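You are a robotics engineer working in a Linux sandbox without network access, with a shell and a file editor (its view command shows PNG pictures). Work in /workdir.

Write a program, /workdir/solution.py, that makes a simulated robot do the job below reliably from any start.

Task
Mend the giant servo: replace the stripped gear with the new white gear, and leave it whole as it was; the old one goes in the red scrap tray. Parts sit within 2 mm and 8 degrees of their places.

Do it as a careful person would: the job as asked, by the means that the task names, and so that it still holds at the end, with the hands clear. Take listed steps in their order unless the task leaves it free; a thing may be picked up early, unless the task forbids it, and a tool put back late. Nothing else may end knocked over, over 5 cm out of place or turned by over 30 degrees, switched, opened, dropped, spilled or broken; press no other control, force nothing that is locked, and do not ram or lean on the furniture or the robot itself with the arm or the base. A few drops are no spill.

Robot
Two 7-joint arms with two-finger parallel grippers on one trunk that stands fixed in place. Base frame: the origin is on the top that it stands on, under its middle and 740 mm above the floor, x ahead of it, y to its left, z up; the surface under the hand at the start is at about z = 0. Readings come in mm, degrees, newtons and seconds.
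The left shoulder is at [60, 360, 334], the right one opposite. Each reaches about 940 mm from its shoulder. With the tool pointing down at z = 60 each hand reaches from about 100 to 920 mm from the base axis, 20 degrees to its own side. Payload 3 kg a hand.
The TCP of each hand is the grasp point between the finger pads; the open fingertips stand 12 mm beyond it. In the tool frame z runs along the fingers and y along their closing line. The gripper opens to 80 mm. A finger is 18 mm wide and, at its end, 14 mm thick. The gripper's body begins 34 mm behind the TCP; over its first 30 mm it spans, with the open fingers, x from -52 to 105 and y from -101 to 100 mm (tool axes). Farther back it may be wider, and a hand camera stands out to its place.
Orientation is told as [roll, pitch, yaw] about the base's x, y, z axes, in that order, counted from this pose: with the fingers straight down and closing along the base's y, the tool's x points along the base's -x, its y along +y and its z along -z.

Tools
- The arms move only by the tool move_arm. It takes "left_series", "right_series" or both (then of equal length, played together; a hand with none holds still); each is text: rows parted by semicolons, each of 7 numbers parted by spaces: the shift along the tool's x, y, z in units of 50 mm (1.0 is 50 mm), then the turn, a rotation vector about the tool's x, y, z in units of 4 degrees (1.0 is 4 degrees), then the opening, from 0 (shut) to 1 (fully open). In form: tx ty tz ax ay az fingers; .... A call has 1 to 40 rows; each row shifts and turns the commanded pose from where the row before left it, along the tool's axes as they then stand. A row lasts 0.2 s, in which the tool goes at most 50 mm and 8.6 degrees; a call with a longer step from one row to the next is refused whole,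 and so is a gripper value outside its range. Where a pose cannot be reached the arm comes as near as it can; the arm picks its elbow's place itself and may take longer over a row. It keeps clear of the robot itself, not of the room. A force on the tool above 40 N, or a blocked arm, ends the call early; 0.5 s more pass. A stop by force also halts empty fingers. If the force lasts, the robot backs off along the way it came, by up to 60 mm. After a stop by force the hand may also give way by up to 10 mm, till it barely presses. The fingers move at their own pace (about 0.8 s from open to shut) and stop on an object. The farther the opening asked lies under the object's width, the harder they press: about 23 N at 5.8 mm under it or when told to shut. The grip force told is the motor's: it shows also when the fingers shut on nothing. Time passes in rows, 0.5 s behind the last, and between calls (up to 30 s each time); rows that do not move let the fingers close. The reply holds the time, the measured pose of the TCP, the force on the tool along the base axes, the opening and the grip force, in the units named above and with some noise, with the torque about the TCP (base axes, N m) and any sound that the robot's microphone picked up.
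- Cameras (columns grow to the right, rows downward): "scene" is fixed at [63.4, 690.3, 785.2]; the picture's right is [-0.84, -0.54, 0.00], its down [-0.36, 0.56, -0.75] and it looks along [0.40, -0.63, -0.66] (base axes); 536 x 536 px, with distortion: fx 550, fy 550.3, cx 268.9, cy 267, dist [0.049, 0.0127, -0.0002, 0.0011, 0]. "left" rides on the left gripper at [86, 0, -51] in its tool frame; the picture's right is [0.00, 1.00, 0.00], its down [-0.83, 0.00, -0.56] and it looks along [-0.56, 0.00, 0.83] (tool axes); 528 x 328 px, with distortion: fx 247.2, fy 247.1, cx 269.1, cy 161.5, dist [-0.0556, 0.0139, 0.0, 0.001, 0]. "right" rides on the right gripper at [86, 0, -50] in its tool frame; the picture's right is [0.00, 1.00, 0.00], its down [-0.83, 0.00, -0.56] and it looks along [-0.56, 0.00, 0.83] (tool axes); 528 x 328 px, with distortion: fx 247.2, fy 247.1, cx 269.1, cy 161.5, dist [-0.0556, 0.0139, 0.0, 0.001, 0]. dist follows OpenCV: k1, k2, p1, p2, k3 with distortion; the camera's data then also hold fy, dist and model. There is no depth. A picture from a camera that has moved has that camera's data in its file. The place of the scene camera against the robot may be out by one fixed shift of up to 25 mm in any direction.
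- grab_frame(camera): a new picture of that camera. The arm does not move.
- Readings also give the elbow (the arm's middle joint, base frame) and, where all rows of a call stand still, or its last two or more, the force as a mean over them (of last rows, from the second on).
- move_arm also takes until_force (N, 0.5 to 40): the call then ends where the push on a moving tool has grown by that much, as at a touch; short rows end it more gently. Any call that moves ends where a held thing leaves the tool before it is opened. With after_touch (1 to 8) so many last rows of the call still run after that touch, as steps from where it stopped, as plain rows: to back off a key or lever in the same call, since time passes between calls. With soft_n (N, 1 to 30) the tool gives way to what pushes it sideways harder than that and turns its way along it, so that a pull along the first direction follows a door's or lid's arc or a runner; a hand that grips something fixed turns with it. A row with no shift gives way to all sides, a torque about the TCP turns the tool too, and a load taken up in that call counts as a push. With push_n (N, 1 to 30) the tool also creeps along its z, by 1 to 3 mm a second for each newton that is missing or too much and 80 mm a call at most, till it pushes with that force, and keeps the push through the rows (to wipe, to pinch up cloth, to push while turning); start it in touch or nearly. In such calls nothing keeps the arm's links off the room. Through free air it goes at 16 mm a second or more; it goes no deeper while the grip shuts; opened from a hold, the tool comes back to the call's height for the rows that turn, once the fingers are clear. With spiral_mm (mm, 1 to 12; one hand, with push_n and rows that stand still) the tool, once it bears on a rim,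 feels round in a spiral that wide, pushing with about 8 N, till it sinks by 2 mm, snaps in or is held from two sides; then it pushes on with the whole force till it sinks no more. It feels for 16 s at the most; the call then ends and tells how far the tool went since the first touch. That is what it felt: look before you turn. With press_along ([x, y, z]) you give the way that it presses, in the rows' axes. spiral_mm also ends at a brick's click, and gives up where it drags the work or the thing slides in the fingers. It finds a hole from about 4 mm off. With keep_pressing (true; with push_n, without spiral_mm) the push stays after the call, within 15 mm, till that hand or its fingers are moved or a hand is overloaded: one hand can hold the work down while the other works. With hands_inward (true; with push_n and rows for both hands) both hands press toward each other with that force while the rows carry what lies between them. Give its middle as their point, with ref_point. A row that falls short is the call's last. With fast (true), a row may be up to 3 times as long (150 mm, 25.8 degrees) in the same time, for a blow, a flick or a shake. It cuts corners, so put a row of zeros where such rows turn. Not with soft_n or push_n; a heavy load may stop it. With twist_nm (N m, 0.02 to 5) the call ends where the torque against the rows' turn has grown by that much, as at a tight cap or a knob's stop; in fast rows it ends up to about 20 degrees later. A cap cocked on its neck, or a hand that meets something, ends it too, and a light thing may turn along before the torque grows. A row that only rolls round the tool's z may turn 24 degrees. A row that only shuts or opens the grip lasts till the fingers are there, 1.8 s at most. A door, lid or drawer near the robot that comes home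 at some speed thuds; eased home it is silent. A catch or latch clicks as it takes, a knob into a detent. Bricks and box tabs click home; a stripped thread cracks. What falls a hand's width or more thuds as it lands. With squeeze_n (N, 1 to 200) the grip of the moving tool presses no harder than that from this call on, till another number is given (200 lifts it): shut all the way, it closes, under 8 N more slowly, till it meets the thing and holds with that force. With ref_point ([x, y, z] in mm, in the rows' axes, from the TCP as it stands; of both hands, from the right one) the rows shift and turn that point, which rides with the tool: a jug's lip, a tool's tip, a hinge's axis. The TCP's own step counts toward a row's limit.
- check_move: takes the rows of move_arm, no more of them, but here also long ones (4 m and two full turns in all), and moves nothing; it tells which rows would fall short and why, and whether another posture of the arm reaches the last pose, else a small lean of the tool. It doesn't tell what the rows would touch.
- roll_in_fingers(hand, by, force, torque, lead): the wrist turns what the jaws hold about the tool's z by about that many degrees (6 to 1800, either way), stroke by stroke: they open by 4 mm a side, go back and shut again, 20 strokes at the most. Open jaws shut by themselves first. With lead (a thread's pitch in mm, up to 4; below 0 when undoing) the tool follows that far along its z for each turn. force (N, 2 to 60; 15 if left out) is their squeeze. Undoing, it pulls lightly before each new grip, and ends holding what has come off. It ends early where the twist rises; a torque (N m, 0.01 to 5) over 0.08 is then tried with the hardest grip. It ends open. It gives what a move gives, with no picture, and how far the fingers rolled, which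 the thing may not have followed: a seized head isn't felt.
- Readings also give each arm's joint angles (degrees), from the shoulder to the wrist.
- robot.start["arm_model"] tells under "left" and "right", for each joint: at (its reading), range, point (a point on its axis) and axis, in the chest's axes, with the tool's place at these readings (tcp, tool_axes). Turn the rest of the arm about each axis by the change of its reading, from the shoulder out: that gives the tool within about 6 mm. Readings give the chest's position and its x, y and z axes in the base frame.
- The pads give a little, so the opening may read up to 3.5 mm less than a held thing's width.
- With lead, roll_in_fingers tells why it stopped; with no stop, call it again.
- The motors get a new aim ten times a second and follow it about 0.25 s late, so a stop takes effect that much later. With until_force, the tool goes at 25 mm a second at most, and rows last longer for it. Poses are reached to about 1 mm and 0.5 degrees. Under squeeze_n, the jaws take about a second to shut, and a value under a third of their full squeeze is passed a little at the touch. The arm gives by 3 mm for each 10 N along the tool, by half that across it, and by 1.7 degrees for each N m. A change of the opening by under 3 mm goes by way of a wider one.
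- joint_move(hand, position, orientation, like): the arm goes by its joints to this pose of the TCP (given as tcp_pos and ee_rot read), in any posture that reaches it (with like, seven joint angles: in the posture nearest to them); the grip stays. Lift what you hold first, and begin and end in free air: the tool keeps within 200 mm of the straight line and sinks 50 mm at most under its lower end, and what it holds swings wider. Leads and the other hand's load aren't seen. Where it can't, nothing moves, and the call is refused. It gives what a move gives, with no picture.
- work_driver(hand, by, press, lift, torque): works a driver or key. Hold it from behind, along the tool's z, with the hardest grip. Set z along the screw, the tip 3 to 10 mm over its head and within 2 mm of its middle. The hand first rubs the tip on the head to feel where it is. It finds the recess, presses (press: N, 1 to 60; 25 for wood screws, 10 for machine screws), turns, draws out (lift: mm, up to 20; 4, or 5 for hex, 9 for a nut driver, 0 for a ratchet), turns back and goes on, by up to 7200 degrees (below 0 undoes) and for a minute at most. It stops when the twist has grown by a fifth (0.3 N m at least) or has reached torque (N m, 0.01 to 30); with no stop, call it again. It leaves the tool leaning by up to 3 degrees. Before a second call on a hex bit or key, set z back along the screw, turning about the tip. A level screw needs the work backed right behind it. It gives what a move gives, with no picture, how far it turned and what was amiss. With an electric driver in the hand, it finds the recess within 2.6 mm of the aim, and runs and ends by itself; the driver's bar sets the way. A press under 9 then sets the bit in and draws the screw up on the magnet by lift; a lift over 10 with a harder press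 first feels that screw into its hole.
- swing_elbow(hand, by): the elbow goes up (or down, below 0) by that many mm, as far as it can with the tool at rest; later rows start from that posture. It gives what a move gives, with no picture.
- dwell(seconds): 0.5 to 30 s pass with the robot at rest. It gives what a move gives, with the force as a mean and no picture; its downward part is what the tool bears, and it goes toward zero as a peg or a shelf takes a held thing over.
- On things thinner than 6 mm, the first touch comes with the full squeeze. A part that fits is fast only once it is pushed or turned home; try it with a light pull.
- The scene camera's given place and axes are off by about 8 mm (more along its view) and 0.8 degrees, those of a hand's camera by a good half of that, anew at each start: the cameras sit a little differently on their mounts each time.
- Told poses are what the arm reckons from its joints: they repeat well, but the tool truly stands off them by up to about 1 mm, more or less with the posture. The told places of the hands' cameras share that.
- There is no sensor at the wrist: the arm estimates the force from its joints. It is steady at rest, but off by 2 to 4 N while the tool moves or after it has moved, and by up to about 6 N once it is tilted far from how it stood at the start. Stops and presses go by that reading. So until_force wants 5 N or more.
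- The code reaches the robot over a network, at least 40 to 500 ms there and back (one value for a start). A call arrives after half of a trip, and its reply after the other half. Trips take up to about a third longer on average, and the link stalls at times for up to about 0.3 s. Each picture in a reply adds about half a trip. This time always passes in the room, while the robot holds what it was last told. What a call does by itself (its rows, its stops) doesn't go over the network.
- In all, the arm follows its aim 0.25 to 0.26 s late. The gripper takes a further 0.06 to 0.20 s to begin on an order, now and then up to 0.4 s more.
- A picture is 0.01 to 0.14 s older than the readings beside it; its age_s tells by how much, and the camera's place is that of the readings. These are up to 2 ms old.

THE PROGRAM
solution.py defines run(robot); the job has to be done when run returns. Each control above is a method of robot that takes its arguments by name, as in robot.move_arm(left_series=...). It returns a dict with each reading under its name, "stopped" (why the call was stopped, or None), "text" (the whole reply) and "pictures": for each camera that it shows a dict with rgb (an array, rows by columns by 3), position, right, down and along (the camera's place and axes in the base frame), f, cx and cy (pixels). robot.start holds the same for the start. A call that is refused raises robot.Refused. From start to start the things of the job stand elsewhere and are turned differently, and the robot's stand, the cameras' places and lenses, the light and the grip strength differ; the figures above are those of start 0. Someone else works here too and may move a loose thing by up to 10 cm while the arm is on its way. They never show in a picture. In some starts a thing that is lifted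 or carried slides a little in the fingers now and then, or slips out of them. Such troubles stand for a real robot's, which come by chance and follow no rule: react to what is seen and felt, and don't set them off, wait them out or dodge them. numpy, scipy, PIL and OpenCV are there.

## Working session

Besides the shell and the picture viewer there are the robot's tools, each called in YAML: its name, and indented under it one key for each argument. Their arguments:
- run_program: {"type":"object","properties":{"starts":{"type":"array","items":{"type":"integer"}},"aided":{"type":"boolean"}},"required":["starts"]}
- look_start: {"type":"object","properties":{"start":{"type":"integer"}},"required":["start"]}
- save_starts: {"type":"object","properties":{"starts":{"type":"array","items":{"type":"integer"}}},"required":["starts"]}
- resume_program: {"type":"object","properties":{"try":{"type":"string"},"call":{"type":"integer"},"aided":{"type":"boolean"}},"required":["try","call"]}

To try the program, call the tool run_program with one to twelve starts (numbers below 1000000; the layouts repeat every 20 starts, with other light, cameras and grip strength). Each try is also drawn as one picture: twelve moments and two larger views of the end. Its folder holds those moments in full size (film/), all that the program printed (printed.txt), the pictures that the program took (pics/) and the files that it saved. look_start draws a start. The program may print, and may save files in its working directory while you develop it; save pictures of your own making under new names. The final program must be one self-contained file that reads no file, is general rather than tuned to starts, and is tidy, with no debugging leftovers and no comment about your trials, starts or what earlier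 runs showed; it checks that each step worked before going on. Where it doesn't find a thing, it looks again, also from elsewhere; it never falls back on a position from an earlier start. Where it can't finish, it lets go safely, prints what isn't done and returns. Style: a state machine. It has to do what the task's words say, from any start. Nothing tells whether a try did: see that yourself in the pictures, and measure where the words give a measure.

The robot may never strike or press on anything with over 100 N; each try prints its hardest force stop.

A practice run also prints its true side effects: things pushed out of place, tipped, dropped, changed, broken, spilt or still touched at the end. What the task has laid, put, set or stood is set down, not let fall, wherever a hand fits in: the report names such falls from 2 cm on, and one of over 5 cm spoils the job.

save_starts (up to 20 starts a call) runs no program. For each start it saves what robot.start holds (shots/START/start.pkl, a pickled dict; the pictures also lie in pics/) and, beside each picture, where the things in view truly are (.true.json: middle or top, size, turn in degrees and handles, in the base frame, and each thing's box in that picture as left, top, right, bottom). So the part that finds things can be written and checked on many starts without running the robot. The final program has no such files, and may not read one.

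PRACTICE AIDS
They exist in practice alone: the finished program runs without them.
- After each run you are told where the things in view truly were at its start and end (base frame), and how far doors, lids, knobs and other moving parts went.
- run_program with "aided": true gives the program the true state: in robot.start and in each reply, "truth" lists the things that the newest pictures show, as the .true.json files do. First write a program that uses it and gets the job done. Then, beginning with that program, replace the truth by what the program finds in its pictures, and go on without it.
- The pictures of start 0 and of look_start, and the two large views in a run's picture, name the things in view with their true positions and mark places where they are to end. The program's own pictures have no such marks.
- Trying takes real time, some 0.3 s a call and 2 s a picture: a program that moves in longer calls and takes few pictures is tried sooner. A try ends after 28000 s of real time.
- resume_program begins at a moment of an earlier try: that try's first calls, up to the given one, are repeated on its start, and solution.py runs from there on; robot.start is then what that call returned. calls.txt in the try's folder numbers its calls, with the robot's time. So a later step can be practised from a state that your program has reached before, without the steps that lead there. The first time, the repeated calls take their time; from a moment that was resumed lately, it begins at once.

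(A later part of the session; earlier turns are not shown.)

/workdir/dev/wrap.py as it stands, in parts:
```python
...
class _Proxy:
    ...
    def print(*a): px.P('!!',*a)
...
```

```bash
cd /workdir && cat dev/build.sh dev/drop.py dev/wrap.py dev/sum.py dev/lg.sh dev/fin.py dev/show.py dev/fk.py dev/ed.py dev/ident.py dev/landed.py
```

```text
#!/bin/bash
# build.sh [dev | drop 'DROP_RATE=..;DROPS_PER_PART=..;COLLECT=..']
cd /workdir; cat src/[0-9]*.py > /tmp/final.py
if [ "$1" = dev ]; then cat /tmp/final.py dev/wrap.py > solution.py
elif [ "$1" = drop ]; then (cat /tmp/final.py dev/wrap.py dev/drop.py; echo "$2") > solution.py
else cp /tmp/final.py solution.py; fi
python3 -c "import ast;ast.parse(open('/workdir/solution.py').read())" && wc -l solution.py

# ======== dev: injected drops (practice of the recovery only)
import os,re
_seed=int(re.search(r'start(\d+)',os.getcwd()).group(1)) if re.search(r'start(\d+)',os.getcwd()) else int.from_bytes(os.urandom(2),'little')
_rng=np.random.default_rng(_seed); _count={}; _fresh=[False]
_follow=Hand.follow
def follow(self,poses,stride=40,opening=None):
    m=_M[0]; lifting=len(poses)==1 and stride==10 and poses[0].p[2]>self.pose.p[2]+15
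    if (self.side=='left' and m.hold is not None and m.holding() and (len(poses)>4 or lifting) and not m.grip.for_tipping and m.part.name not in _count
            and len(_count)<DROPS and _rng.random()<(LIFT_RATE if lifting else DROP_RATE)*WEIGHT.get(m.part.name,1)):
        _count[m.part.name]=1
        rows=self.rows([(p,stride) for p in poses]); k=int(_rng.integers(len(rows)//2,len(rows))) if lifting else int(_rng.integers(0,min(len(rows)-1,4)))
        wide='%.4f'%((self.opening+8)/80); rows+=[self.row()]*3
        rows=rows[:k]+[r.rsplit(' ',1)[0]+' '+wide for r in rows[k:k+3]]+rows[k+3:]
        self.play(rows,poses[-1])
        print('DROP',m.part.name,'row',k,'lift' if lifting else 'carry'); _fresh[0]=True
        return
    return _follow(self,poses,stride,opening)
Hand.follow=follow
_search=Mender.search
def search(self):
    px=self.hand.robot; name=_NAMES.get(self.part.name,self.part.name); px.truth.pop(name,None)
    try: return _search(self)
    finally:
        T=px.truth.get(name); print('LANDED' if _fresh[0] else 'LIES',T and '%s tilt %d'%(np.round(np.array(T['centre'])-self.bench.servo.pose.p).astype(int),T['tilt']),'seen %.0f'%self.part.pose.tilt); _fresh[0]=False
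Mender.search=search
WEIGHT={}

# ======== dev wrapper (not part of the final program)
import pickle, time, builtins, traceback
_run = run
class _Proxy:
    def __init__(s, robot):
        s.robot=robot; s.start=robot.start; s.Refused=robot.Refused; s.f=open('log.txt','w'); s.n=0; s.truth={}; s.t=0; s.np=0
        s.note(robot.start)
    def note(s,r):
        for t in r.get('truth') or []:
            if 'centre' in t: s.truth[t['name']]=t
    def P(s,*a): builtins.print(*a,file=s.f,flush=True)
    def __getattr__(s,name):
        def call(**kw):
            r=getattr(s.robot,name)(**kw); s.n+=1; s.note(r)
            if name=='check_move':
                if 'every row' not in r['text']: s.P('   #%d check:'%s.n,r['text'][:150])
                return r
            s.t=r.get('time',s.t)
            if 'left_tcp_pos' in r: s.last={k:v for k,v in r.items() if k.startswith('left_')}
            ex=[l[:170] for l in r['text'].split('\n') if not l.startswith(('time','left_','right_','chest','left joints','right joints','stopped in','stops so far'))]
            if name=='move_arm':
                k=list(kw)[0]; side=k.split('_')[0]
                s.P('   #%d t%.1f'%(s.n,s.t),side[0],'%dr'%(kw[k].count(';')+1),'U' if 'until_force' in kw else 'P' if 'push_n' in kw else ' ',r[side+'_tcp_pos'],r[side+'_ee_rot'],'F',r[side+'_ft_force'],'op',r[side+'_opening'],'gf',r[side+'_grasp_force'],'ey%d q%d'%(r[side+'_elbow'][1],r[side+'_joint angles'][2]),('STOP '+r['stopped'][:60]) if r['stopped'] else '',ex or '')
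            if name=='joint_move': s.P('   #%d t%.1f straighten'%(s.n,s.t),r['left_tcp_pos'],r['left_joint angles'],ex or '')
            if name=='grab_frame':
                pickle.dump(dict(reply={**s.last,**r},state=_snapshot()),open('v%03d.pkl'%s.n,'wb')); s.P('   #%d picture'%s.n)
            return r
        return call
_M=[None]
def _snapshot():
    m=_M[0]; b=m.bench; f=lambda p: None if p is None else (p.p,p.R)
    return dict(mount=f(b.mount),board=f(b.board),hold=f(m.hold),part=m.part and m.part.name,stack=[p.name for p in b.stack],poses={t.name:f(t.pose) for t in (b.servo,b.tray,*b.parts)})
_NAMES={'servo':'clamped giant servo','servo arm':'red servo arm','scrap tray':'red scrap tray'}
def run(robot):
    global print, refine
    px=_Proxy(robot); m=_M[0]=Mender(px)
    def print(*a): px.P('!!',*a)
    def err(t):
        T=px.truth.get(_NAMES.get(t.name,t.name))
        if T is None or t.pose is None: return ''
        c=t.pose(t.model.centre*[0,0,1])
        return '%s at %s yaw %.1f tilt %.1f | true %s z%s yaw %s tilt %s'%(t.name,np.round([c[0],c[1],t.model.lowest(t.pose)],1),t.pose.yaw,t.pose.tilt,T['centre'][:2],T['foot_top_z'][0],T['yaw']+90,T['tilt'])
    def traced(name,f):
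        def g():
            px.P('==',name,m.part.name if m.part else '','t%.0f cpu%.0f'%(px.t,time.process_time()))
            try: return f()
            finally:
                if m.part and name not in('choose_step',): px.P('   ->',err(m.part),'hold',np.round(m.hold.p,2) if m.hold else '', 'servo',np.round(m.bench.servo.pose.p[:2],2),round(m.bench.servo.pose.yaw,2))
                if name=='calibrate': px.P('   mount',np.round(m.bench.mount.p,2),np.round(turn_vector(m.bench.mount.R),2),err(m.bench.servo))
                if name=='survey': px.P('   ',err(m.bench.tray),err(m.bench.white))
        return g
    for st in State:
        if st is not State.DONE: setattr(m,st.name.lower(),traced(st.name.lower(),getattr(m,st.name.lower())))
    _ag=View.agreement; names={id(v):k for k,v in globals().items() if isinstance(v,Model)}; line=[]
    def ag(self,model,pose,others):
        a=_ag(self,model,pose,others); line.append('%s %.2f'%(names.get(id(model),'?')[:5].lower(),a)); return a
    View.agreement=ag; _P=px.P
    def P(*a):
        if line: _P('      ag:',', '.join(line)); line.clear()
        _P(*a)
    px.P=P
    try: m.run()
    except Exception: px.P('!! CRASH',traceback.format_exc()); builtins.print('CRASH',traceback.format_exc()[-400:])
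    px.P('== end t%.0f'%px.t)
import sys,glob,re
for d in sorted(sum([glob.glob('/workdir/runs/%s*'%p) for p in sys.argv[1:]],[])):
    L=open(d+'/log.txt').read().split('\n'); out=[]; n=0; seats=[]
    for i,l in enumerate(L):
        m=re.match(r'\s+#(\d+)',l)
        if m: n=m.group(1)
        if l.startswith('!!'): out.append('#%s %s'%(n,l[3:]))
        if ' P [' in l: out.append('#%s push'%n)
        if l.startswith(("== tip","== press")): out.append('#%s %s'%(n,' '.join(l.split()[1:3])))
        if 'heard' in l and 'pop' not in l and 'snap' not in l: out.append('#%s %s'%(n,l[l.index('heard'):]))
    T='\n'.join(L); ey=[int(x) for x in re.findall(r' l \d+r.* ey(-?\d+)',T)] or [0]; q=[abs(int(x)) for x in re.findall(r' l \d+r.* q(-?\d+)',T)] or [0]
    out.insert(0,'elbow<%d q3<%d resets %d'%(max(ey),max(q),T.count('straighten')))
    if 'leant' in T: out.insert(0,'LEANT')
    print(d.split('/')[-1],L[-2][7:],'|','; '.join(out[:40]).replace('the ',''))
#!/bin/bash
# lg.sh run 'from pattern' nlines
awk -v p="$2" '$0~p{f=1} f' /workdir/runs/$1/log.txt | sed 's/ STOP stopped in row \([0-9]*\) (left hand): the force on the tool changed */ TOUCH\1 /; s/ servo \[[^]]*\] [-0-9.]*$//' | cut -c1-${W:-170} | head -${3:-30}
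import sys,glob,re
for d in sorted(sum([glob.glob('/workdir/runs/%s*'%p) for p in sys.argv[1:]],[])):
    L=open(d+'/log.txt').read().split('\n'); last={}; st=''
    for l in L:
        if l.startswith('=='): st=l.split()[1]
        m=re.match(r'   -> (\w+) \w+ at .*\| true \[(.*), (.*)\] z(\S+) yaw (\S+) tilt (\S+).*servo \[ *(\S+) +(\S+) *\]',l)
        if m and st=='check': last[m.group(1)]='%s(%+.1f %+.1f z%s y%s t%s)'%(m.group(1)[:3],float(m.group(2))-float(m.group(7)),float(m.group(3))-float(m.group(8)),m.group(4)[:-2],m.group(5)[:-2],m.group(6))
    print(d.split('/')[-1][4:],*[last.get(k,'-') for k in ('white','brass','output')])
# show.py run cols scale n n n ...  : pictures with the believed poses (before that look) drawn on them
exec(open('/workdir/dev/v.py').read())
run,cols,sc=sys.argv[1],int(sys.argv[2]),float(sys.argv[3])
ims=[]
for n in sys.argv[4:]:
    raw=n.endswith('r'); v=loadview('/workdir/runs/%s/v%03d.pkl'%(run,int(n.rstrip('r'))))
    ims.append(overlay(v,[] if raw else [(MODELS[k],p,others(v,k)) for k,p in v.poses.items()],sc))
tile(ims,cols)
import pickle,numpy as np
from scipy.spatial.transform import Rotation as Rot
AM=pickle.load(open('/workdir/shots/0/start.pkl','rb'))['arm_model']['left']
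def fk(q):
    P=np.array(AM['point'],float); A=np.array(AM['axis'],float); tcp=np.array(AM['tcp'],float)
    for i in range(7):
        R=Rot.from_rotvec(A[i]*np.radians(q[i]-AM['at'][i])).as_matrix(); c=P[i].copy()
        P[i+1:]=(P[i+1:]-c)@R.T+c; A[i+1:]=A[i+1:]@R.T; tcp=(tcp-c)@R.T+c
    return P+[0,0,334],A,tcp+[0,0,334]
if __name__=='__main__':
    import sys; np.set_printoptions(precision=2,suppress=True)
    r=pickle.load(open(sys.argv[1],'rb'))['reply']; P,A,t=fk(r['left_joint angles']); print(r['left_joint angles'],r['left_tcp_pos'],t,'\n',np.c_[P,A])
def sub(p,a,b,n=1):
    s=open(p).read(); assert s.count(a)>=1,(p,a); open(p,'w').write(s.replace(a,b) if n==0 else s.replace(a,b,n))
def between(p,a,b,new):
    s=open(p).read(); i=s.index(a); k=s.index(b,i); open(p,'w').write(s[:i]+new+s[k:])
h='/workdir/src/00_header.py'; g='/workdir/src/10_geometry.py'; o='/workdir/src/20_models.py'; vi='/workdir/src/30_vision.py'; m='/workdir/src/40_motion.py'; j='/workdir/src/50_job.py'
# offline: hint + identify + grip choice on the logged landings
__name__='x'
exec(open('/workdir/dev/landed.py').read())
def bench_at(v):
    b=Bench(); st=v.state; b.board=Pose(*st['board'])
    for t in (b.servo,b.tray,*b.parts): t.pose=v.poses.get(t.name)
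    b.stack=[p for n in st['stack'] for p in b.parts if p.name==n]; return b
class FakeHand:
    def can_follow(s,way): return -285<wrist_yaw(way[-1])<65
for name,vs,T in landings(*sys.argv[1:]):
    b=bench_at(vs[0]); part=[p for p in b.parts if p.name==name][0]; t=time.time()
    v=vs[0]; target=v.camera([0,0,230]); hs=b.hints(part,v,target,170); t1=time.time(); d=[norm(x-T['centre']) for x in hs]; hint=hs[int(np.argmin(d))] if hs and min(d)<25 else None; print(np.round(d),end=' ')
    for x in hs:
        if x is not hint and b.identify(part,vs[:3],x): print('FALSE ACCEPT',np.round(x-b.board.p),part.pose.tilt)
    if hint is None: print(name,T['tilt'],'no hint; pixel',v.project(np.array(T['centre'],float)).round()); hint=np.array(T['centre'],float)
    ok=b.identify(part,vs[:3],hint) if len(vs)>1 else False; t2=time.time(); res=''
    if ok:
        M=Mender.__new__(Mender); M.bench=b; M.part=part; M.hand=FakeHand(); M.hand.pose=v.tool; M.hand.opening=80; M.hold=None; M.destination=State.PARK; M.effort=0
        try:
            M.choose_grip(); tool=part.pose*M.grip.pose
            res='yaw %.0f lean %.0f z %.1f'%(wrist_yaw(tool),turn_vector(DOWN@about_z(-tool.yaw)@tool.R)[1],tool.p[2])
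            if M.grip.for_tipping: res+=' -> tilt %.0f'%min(Pose(R=pointing(0, lean) @ M.grip.pose.R.T).tilt for lean in TIPPING_LEANS)
        except Setback as e: res=str(e)
    print('%-13s true %3d rel %s| hint off %s | %s tilt %3d dc %s | %s | %.0f+%.0f+%.0fs'%(name,T['tilt'],np.round(T['centre']-b.board.p),np.round(hint-T['centre']),ok,part.pose.tilt,np.round(part.pose(part.model.centre)-T['centre']),res,t1-t,t2-t1,time.time()-t2),flush=True)
# the pictures taken after each injected drop, with the true landing
exec(open('/workdir/dev/v.py').read())
import re
TRUE={'servo':'clamped giant servo','servo arm':'red servo arm','scrap tray':'red scrap tray'}
def landings(*runs):
    out=[]
    for d in sorted(sum([glob.glob('/workdir/runs/%s*'%r) for r in runs],[])):
        name=None
        for l in open(d+'/log.txt'):
            m=re.match(r'!! DROP (.*) row',l)
            if m: name=m.group(1); pics=[]
            m=re.match(r'\s+#(\d+) picture',l)
            if m and name: pics.append(d+'/v%03d.pkl'%int(m.group(1)))
            if l.startswith('!! LANDED') and name:
                vs=[loadview(p) for p in pics]
                T=[t for v in vs for t in v.truth or [] if t['name']==TRUE.get(name,name) and 'centre' in t]
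                if T: out.append((name,vs,T[-1]))
                name=None
    return out
def crop(v,c,size=60,sc=4,items=()):
    im=overlay(v,list(items),sc,rot=False,gain=1.5); x,y=(v.project(np.array(c,float))*sc).astype(int); h=size*sc//2
    im=np.pad(im,((h,h),(h,h),(0,0))); x=int(np.clip(x,0,im.shape[1]-2*h)); y=int(np.clip(y,0,im.shape[0]-2*h))
    return np.ascontiguousarray(im[y:y+2*h,x:x+2*h][::-1,::-1])
if __name__=='__main__':
    ims=[]
    for name,vs,T in landings(*sys.argv[1:]):
        if T['tilt']>5:
            print(name,T['centre'],T['tilt'],[v.name for v in vs])
            size=150 if 'cover' in name else 75
            ims+=[cv2.resize(crop(v,T['centre'],size),(220,220),interpolation=cv2.INTER_AREA) for v in (vs+vs[-1:]*2)[:3]]
    tile(ims,6)
```

```bash
cd /workdir && python3 dev/sum.py 027; grep -n "leant" runs/027_start46/log.txt | cut -c1-420; ls runs/027_start46 | head -50; ls runs/027_start46/film; W=260 dev/lg.sh 027_start46 '== tip' 24
```

```text
027_start42 t448 | elbow<413 q3<46 resets 1; #22 heard: thud']; #22 DROP servo arm row 1 carry; #23 PARK: servo arm has left fingers; #164 LANDED [45  5 23] tilt 90 seen 90; #164 APPROACH: there is no room to grip servo arm; #177 LIES [45  5 23] tilt 90 seen 90; #177 APPROACH: there is no room to grip servo arm; #238 LIES [45  5 23] tilt 90 seen 90; #238 APPROACH: there is no room to grip servo arm; #263 LIES [45  5 23] tilt 90 seen 90; #263 APPROACH: there is no room to grip servo arm; #264 not done: stripped gear is not in scrap tray; #264 not done: white gear is not in its place; #264 not done: servo arm is not in its place
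027_start44 t128 | elbow<422 q3<34 resets 0; #22 DROP servo arm row 2 carry; #23 PARK: servo arm has left fingers; #36 LANDED [10 99  7] tilt 180 seen 179; #36 APPROACH: there is no room to grip servo arm; #49 LIES [10 99  7] tilt 180 seen 179; #49 APPROACH: there is no room to grip servo arm; #62 LIES [10 99  7] tilt 180 seen 179; #62 APPROACH: there is no room to grip servo arm; #75 LIES [10 99  7] tilt 180 seen 179; #75 APPROACH: there is no room to grip servo arm; #76 not done: stripped gear is not in scrap tray; #76 not done: white gear is not in its place; #76 not done: servo arm is not in its place
027_start46 t203 | LEANT; elbow<469 q3<117 resets 1; #22 DROP servo arm row 2 carry; #23 PARK: servo arm has left fingers; #36 LANDED [-91 -18   9] tilt 90 seen 89; #48 tip servo; #75 LIES [  33 -299    7] tilt 180 seen 7; #77 APPROACH: there is no room to grip servo arm; #90 LIES [  33 -299    7] tilt 180 seen 6; #90 APPROACH: there is no room to grip servo arm; #103 LIES [  33 -299    7] tilt 180 seen 0; #103 APPROACH: there is no room to grip servo arm; #116 LIES [  33 -299    7] tilt 180 seen 6; #116 APPROACH: there is no room to grip servo arm; #117 not done: stripped gear is not in scrap tray; #117 not done: white gear is not in its place; #117 not done: servo arm is not in its place
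83:   #52 t83.0 l 10r U [343.6, -230.9, 56.9] [0.5, -35.7, -90.4] F [2.0, 0.1, -1.4] op 62.9 gf 23.0 ey195 q27 STOP stopped in row 5 (left hand): the arm was blocked (forearm o ['the left forearm leant on something, up to 44 N', 'hardest press of base, trunk or arm so far: 43 N']
84:   #53 t84.2 l 9r U [342.0, -233.9, 57.8] [0.7, -36.0, -90.6] F [0.1, -0.4, -0.4] op 62.9 gf 22.9 ey192 q26 STOP stopped in row 3 (left hand): the arm was blocked (forearm o ['the left forearm leant on something, up to 42 N', 'hardest press of base, trunk or arm so far: 43 N']
85:   #54 t85.6 l 3r   [341.7, -234.3, 57.9] [0.7, -36.1, -90.6] F [0.8, -0.2, -0.4] op 77.0 gf 0.0 ey191 q26  ['the left forearm leant on something, up to 11 N', 'hardest press of base, trunk or arm so far: 43 N']
88:   #56 t87.8 l 7r   [341.9, -184.1, 170.9] [-0.1, 0.0, -89.7] F [1.5, -1.0, -1.2] op 77.0 gf 0.1 ey251 q58  ['the left forearm leant on something, up to 8 N', 'hardest press of base, trunk or arm so far: 43 N']
calls.txt
film
film.png
log.txt
pics
printed.txt
solution.py
v005.pkl
v007.pkl
v009.pkl
v011.pkl
v013.pkl
v016.pkl
v020.pkl
v023.pkl
v027.pkl
v030.pkl
v033.pkl
v036.pkl
v040.pkl
v042.pkl
v048.pkl
v051.pkl
v057.pkl
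v060.pkl
v063.pkl
v066.pkl
v069.pkl
v072.pkl
v075.pkl
v081.pkl
v084.pkl
v087.pkl
v090.pkl
v094.pkl
v097.pkl
v100.pkl
v103.pkl
v107.pkl
v110.pkl
v113.pkl
v116.pkl
00_0s.png
01_13s.png
02_33s.png
03_44s.png
04_60s.png
05_77s.png
06_93s.png
07_115s.png
08_136s.png
09_157s.png
10_189s.png
11_203s.png
== tip servo arm t76 cpu13
   #50 t81.1 l 16r   [346.6, -227.0, 61.9] [0.3, -35.2, -90.0] F [0.0, -2.2, -3.6] op 62.9 gf 22.9 ey205 q30  
   #51 picture
      ag: arm 0.73, arm 0.73, arm 0.73, arm 0.73
   #52 t83.0 l 10r U [343.6, -230.9, 56.9] [0.5, -35.7, -90.4] F [2.0, 0.1, -1.4] op 62.9 gf 23.0 ey195 q27 STOP stopped in row 5 (left hand): the arm was blocked (forearm o ['the left forearm leant on something, up to 44 N', 'hardest press of base, trunk or a
   #53 t84.2 l 9r U [342.0, -233.9, 57.8] [0.7, -36.0, -90.6] F [0.1, -0.4, -0.4] op 62.9 gf 22.9 ey192 q26 STOP stopped in row 3 (left hand): the arm was blocked (forearm o ['the left forearm leant on something, up to 42 N', 'hardest press of base, trunk or a
   #54 t85.6 l 3r   [341.7, -234.3, 57.9] [0.7, -36.1, -90.6] F [0.8, -0.2, -0.4] op 77.0 gf 0.0 ey191 q26  ['the left forearm leant on something, up to 11 N', 'hardest press of base, trunk or arm so far: 43 N']
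   -> servo arm at [ 341.9 -233.1   38.8] yaw -92.7 tilt 53.1 | true [339.0, -259.0] z12.0 yaw -87.0 tilt 180 hold 
== search servo arm t86 cpu14
   #56 t87.8 l 7r   [341.9, -184.1, 170.9] [-0.1, 0.0, -89.7] F [1.5, -1.0, -1.2] op 77.0 gf 0.1 ey251 q58  ['the left forearm leant on something, up to 8 N', 'hardest press of base, trunk or arm so far: 43 N']
   #57 picture
      ag: tray 0.83, white 0.72, arm 0.35, arm 0.35, arm 0.85, arm 0.85, arm 0.52, arm 0.84, arm 0.87, arm 0.08, arm 0.66, arm 0.08, arm 0.21, arm 0.30, arm 0.49, arm 0.86, arm 0.44, arm 0.14, arm 0.50, arm 0.24, arm 0.42, arm 0.21, arm 0.00, arm 0.45, arm 0.0
   #59 t95.3 l 10r   [237.1, -222.5, 121.3] [0.2, -0.1, -34.7] F [1.4, -2.9, -2.6] op 80.0 gf 0.1 ey190 q46  ['hardest press of base, trunk or arm so far: 43 N']
   #60 picture
      ag: tray 0.79, white 0.71
   #62 t98.3 l 10r   [248.7, -217.4, 121.3] [-0.1, -0.1, -89.9] F [2.9, -1.8, -0.2] op 80.0 gf 0.0 ey206 q54  ['hardest press of base, trunk or arm so far: 43 N']
   #63 picture
      ag: tray 0.70
   #65 t101.5 l 10r   [258.7, -223.2, 120.4] [-0.1, -0.2, -144.9] F [0.7, -1.4, 0.4] op 80.0 gf 0.1 ey213 q60  ['hardest press of base, trunk or arm so far: 43 N']
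   #66 picture
      ag: tray 0.75, white 0.74, arm 0.37, arm 0.34, arm 0.23, arm 0.37, arm 0.37, arm 0.34, arm 0.23, arm 0.37, arm 0.08, arm 0.51, arm 0.29, arm 0.08, arm 0.02, arm 0.22, arm 0.11, arm 0.02, arm 0.00, arm 0.38, arm 0.46, arm 0.00, arm 0.67, arm 0.38, arm 0.3
   #68 t111.9 l 17r   [328.4, -251.7, 115.5] [-0.1, 0.0, -34.9] F [1.5, -2.8, 0.9] op 80.0 gf 0.1 ey175 q42  ['hardest press of base, trunk or arm so far: 43 N']
   #69 picture
   #71 t114.9 l 10r   [339.3, -246.1, 115.5] [-0.1, 0.0, -90.0] F [1.0, -3.0, -2.1] op 80.0 gf 0.0 ey190 q50  ['hardest press of base, trunk or arm so far: 43 N']
```

```bash
cd /workdir && python3 - <<'E'
import pickle,numpy as np
np.set_printoptions(precision=2,suppress=True)
s=pickle.load(open('shots/0/start.pkl','rb'))
A=s['arm_model']['left']
for k,v in A.items(): print(k,np.array(v))
E
```

```text
at [-19.43 -26.15  -0.55 138.72  -0.19  67.39 -19.74]
range [[-164.  164.]
 [ -99.   99.]
 [-164.  164.]
 [   6.  174.]
 [-164.  164.]
 [ -33.  179.]
 [-209.  119.]]
point [[ 60.  360.    0. ]
 [ 60.  360.    0. ]
 [-71.3 313.7 283.7]
 [ -1.7 339.1 320.1]
 [361.5 470.4 248.8]
 [361.5 470.4 248.8]
 [444.4 500.2 141.9]]
axis [[ 0.    0.   -1.  ]
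 [-0.33  0.94  0.  ]
 [ 0.42  0.15 -0.9 ]
 [-0.34  0.94 -0.  ]
 [-0.87 -0.31  0.38]
 [-0.34  0.94 -0.  ]
 [-0.    0.    1.  ]]
slides [False False False False False False False]
tcp [444.5 500.1  41.9]
tool_axes [[-1. -0. -0.]
 [-0.  1. -0.]
 [ 0. -0. -1.]]
```

View /workdir/start0/pics/000_scene.png

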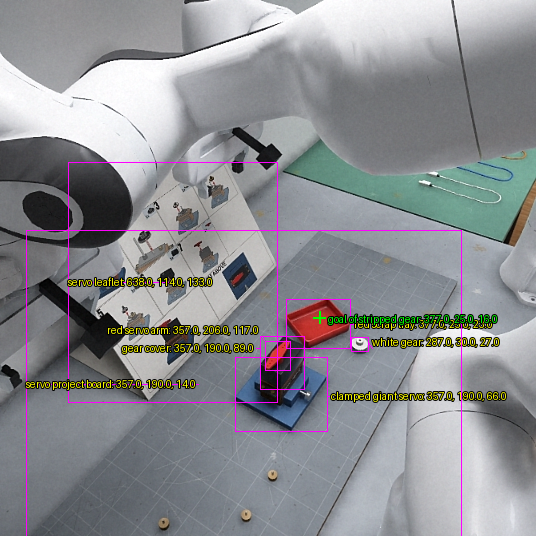

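```bash
cd /workdir && grep -l "blocked" runs/*/log.txt; grep -h "STOP" runs/02[0-7]*/log.txt | sed 's/.*STOP stopped in row [0-9]* //' | cut -c1-40 | sort | uniq -c | sort -rn | head; grep -c "" runs/027_start46/calls.txt; sed -n 52,54p runs/027_start46/calls.txt | cut -c1-300; cat dev/v.py
```

```text
runs/011_start2/log.txt
runs/012_start10/log.txt
runs/012_start11/log.txt
runs/012_start12/log.txt
runs/012_start13/log.txt
runs/012_start15/log.txt
runs/012_start4/log.txt
runs/012_start6/log.txt
runs/012_start8/log.txt
runs/024_start41/log.txt
runs/027_start46/log.txt
    213 (left hand): the force on the tool chang
     11 (left hand): the arm was blocked (forear
      2 (left hand): the arm was blocked; the co
      1 (left hand): the held thing left the too
117
52 83.0 s move_arm
53 84.2 s move_arm
54 85.6 s move_arm
import sys,glob,pickle,math,time,os
def _load(*names):
    for n in names: exec(compile(open(n).read(),n,'exec'),globals())
_load(*sorted(glob.glob('/workdir/src/[0-9]*.py')))
MODELS={'servo':SERVO,'scrap tray':TRAY,'stripped gear':STRIPPED_GEAR,'white gear':WHITE_GEAR,'brass gear':BRASS_GEAR,'output gear':OUTPUT_GEAR,'gear cover':COVER,'servo arm':ARM}
def loadview(path):
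    d=pickle.load(open(path,'rb'))
    if 'reply' in d:
        r=d['reply']; pic=r['pictures']['left']
        v=View(pic,Pose(r['left_tcp_pos'],Rotation.from_euler('xyz',r['left_ee_rot'],degrees=True).as_matrix()@DOWN),r['left_opening']); v.truth=r.get('truth'); v.state=st=d['state']
        v.mounted(Pose(*st['mount'])); v.poses={k:Pose(*p) for k,p in st['poses'].items() if p is not None}
        v.hold=Pose(*st['hold']) if st['hold'] else None
        if v.hold: v.poses[st['part']]=v.tool*v.hold
    else:
        pic=d['pic']; v=View(pic,Pose(d['pos'],d['R']),d['opening']); v.truth=d.get('truth')
    v.rgb=pic['rgb']; v.name='/'.join(path.split('/')[-2:])[:-4]; return v
def others(v,*names): return [(MODELS[k],p) for k,p in v.poses.items() if k not in names]
def overlay(v,items,sc=3,crop=None,rot=True,gain=1):
    im=cv2.resize(np.clip(v.rgb[:,:,::-1]*float(gain),0,255).astype(np.uint8),None,fx=sc,fy=sc,interpolation=cv2.INTER_CUBIC); allp=[np.zeros((0,2))]
    for m,p,o in items:
        idx,px,nr=v.edges(m,p,o); allp.append(px)
        for q in px: cv2.circle(im,tuple(np.round(((q+0.5)*sc-0.5)*16).astype(int).tolist()),12,(0,255,0),-1,cv2.LINE_AA,4)
    c=np.vstack(allp)
    if crop and len(c):
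        c=((c.min(0)+c.max(0))/2*sc).astype(int); w,h=crop
        x0=int(np.clip(c[0]-w//2,0,max(0,im.shape[1]-w))); y0=int(np.clip(c[1]-h//2,0,max(0,im.shape[0]-h))); im=im[y0:y0+h,x0:x0+w]
    im=np.ascontiguousarray(im[::-1,::-1] if rot else im)
    cv2.putText(im,getattr(v,'name',''),(3,14),0,0.5,(0,255,255),1)
    return im
def tile(ims,cols,out='/tmp/m.png'):
    h=max(i.shape[0] for i in ims); w=max(i.shape[1] for i in ims)
    ims=[np.pad(i,((0,h-i.shape[0]),(0,w-i.shape[1]),(0,0))) for i in ims]
    while len(ims)%cols: ims.append(np.zeros_like(ims[0]))
    cv2.imwrite(out,np.vstack([np.hstack(ims[i:i+cols]) for i in range(0,len(ims),cols)]))
np.set_printoptions(precision=2,suppress=True,linewidth=170)
```

```bash
cd /workdir && python3 dev/show.py 027_start42 3 1.2 160r 162r 164r 2>&1 | tail -3; ls runs/027_start42/*.pkl | tr '\n' ' ' | sed 's/runs.027_start42.v//g; s/.pkl//g'
```

```text
                           ~~~~~~~~^^^^^^^^^^^^^^^^^^^^^^^^^^^^^^^^^^^^^^^^^^^^^^^^^^^^^^^
  File "<string>", line 7, in loadview
FileNotFoundError: [Errno 2] No such file or directory: '/workdir/runs/027_start42/v160.pkl'
005 007 009 011 013 016 020 023 027 030 033 036 039 042 045 048 051 054 057 060 063 066 069 072 077 080 083 086 089 092 095 098 101 104 107 110 113 116 119 122 125 128 131 134 137 140 143 146 149 152 155 158 161 164 168 171 174 177 181 184 187 190 193 196 199 202 205 208 211 214 217 220 223 226 229 232 235 238 242 245 248 251 254 257 260 263 
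```

```bash
cd /workdir && python3 dev/show.py 027_start42 2 1.3 027r 171 174 177 2>&1 | tail -3; grep -h "blocked" runs/012_start10/log.txt runs/012_start4/log.txt runs/011_start2/log.txt runs/024_start41/log.txt| cut -c1-330 | head -8; grep -h "held thing left" runs/02*/log.txt | cut -c1-250
```

```text
   blocked white gear (0, 0) 37.5
   blocked white gear (1.2, 0) 39.1
   blocked output gear (0, 0) 6.6
   blocked output gear (1.2, 0) 25.7
   blocked gear cover (0, 0) 5.2
   blocked gear cover (1.2, 0) 5.1
   blocked white gear (0, 0) 26.3
   blocked white gear (1.2, 0) 26.7
   #113 t135.4 l 11r   [381.8, -131.7, 95.9] [-0.7, 30.1, -90.6] F [-2.3, 0.3, -3.0] op 0.0 gf 20.7 STOP stopped in row 10 (left hand): the held thing left the tool; 
```

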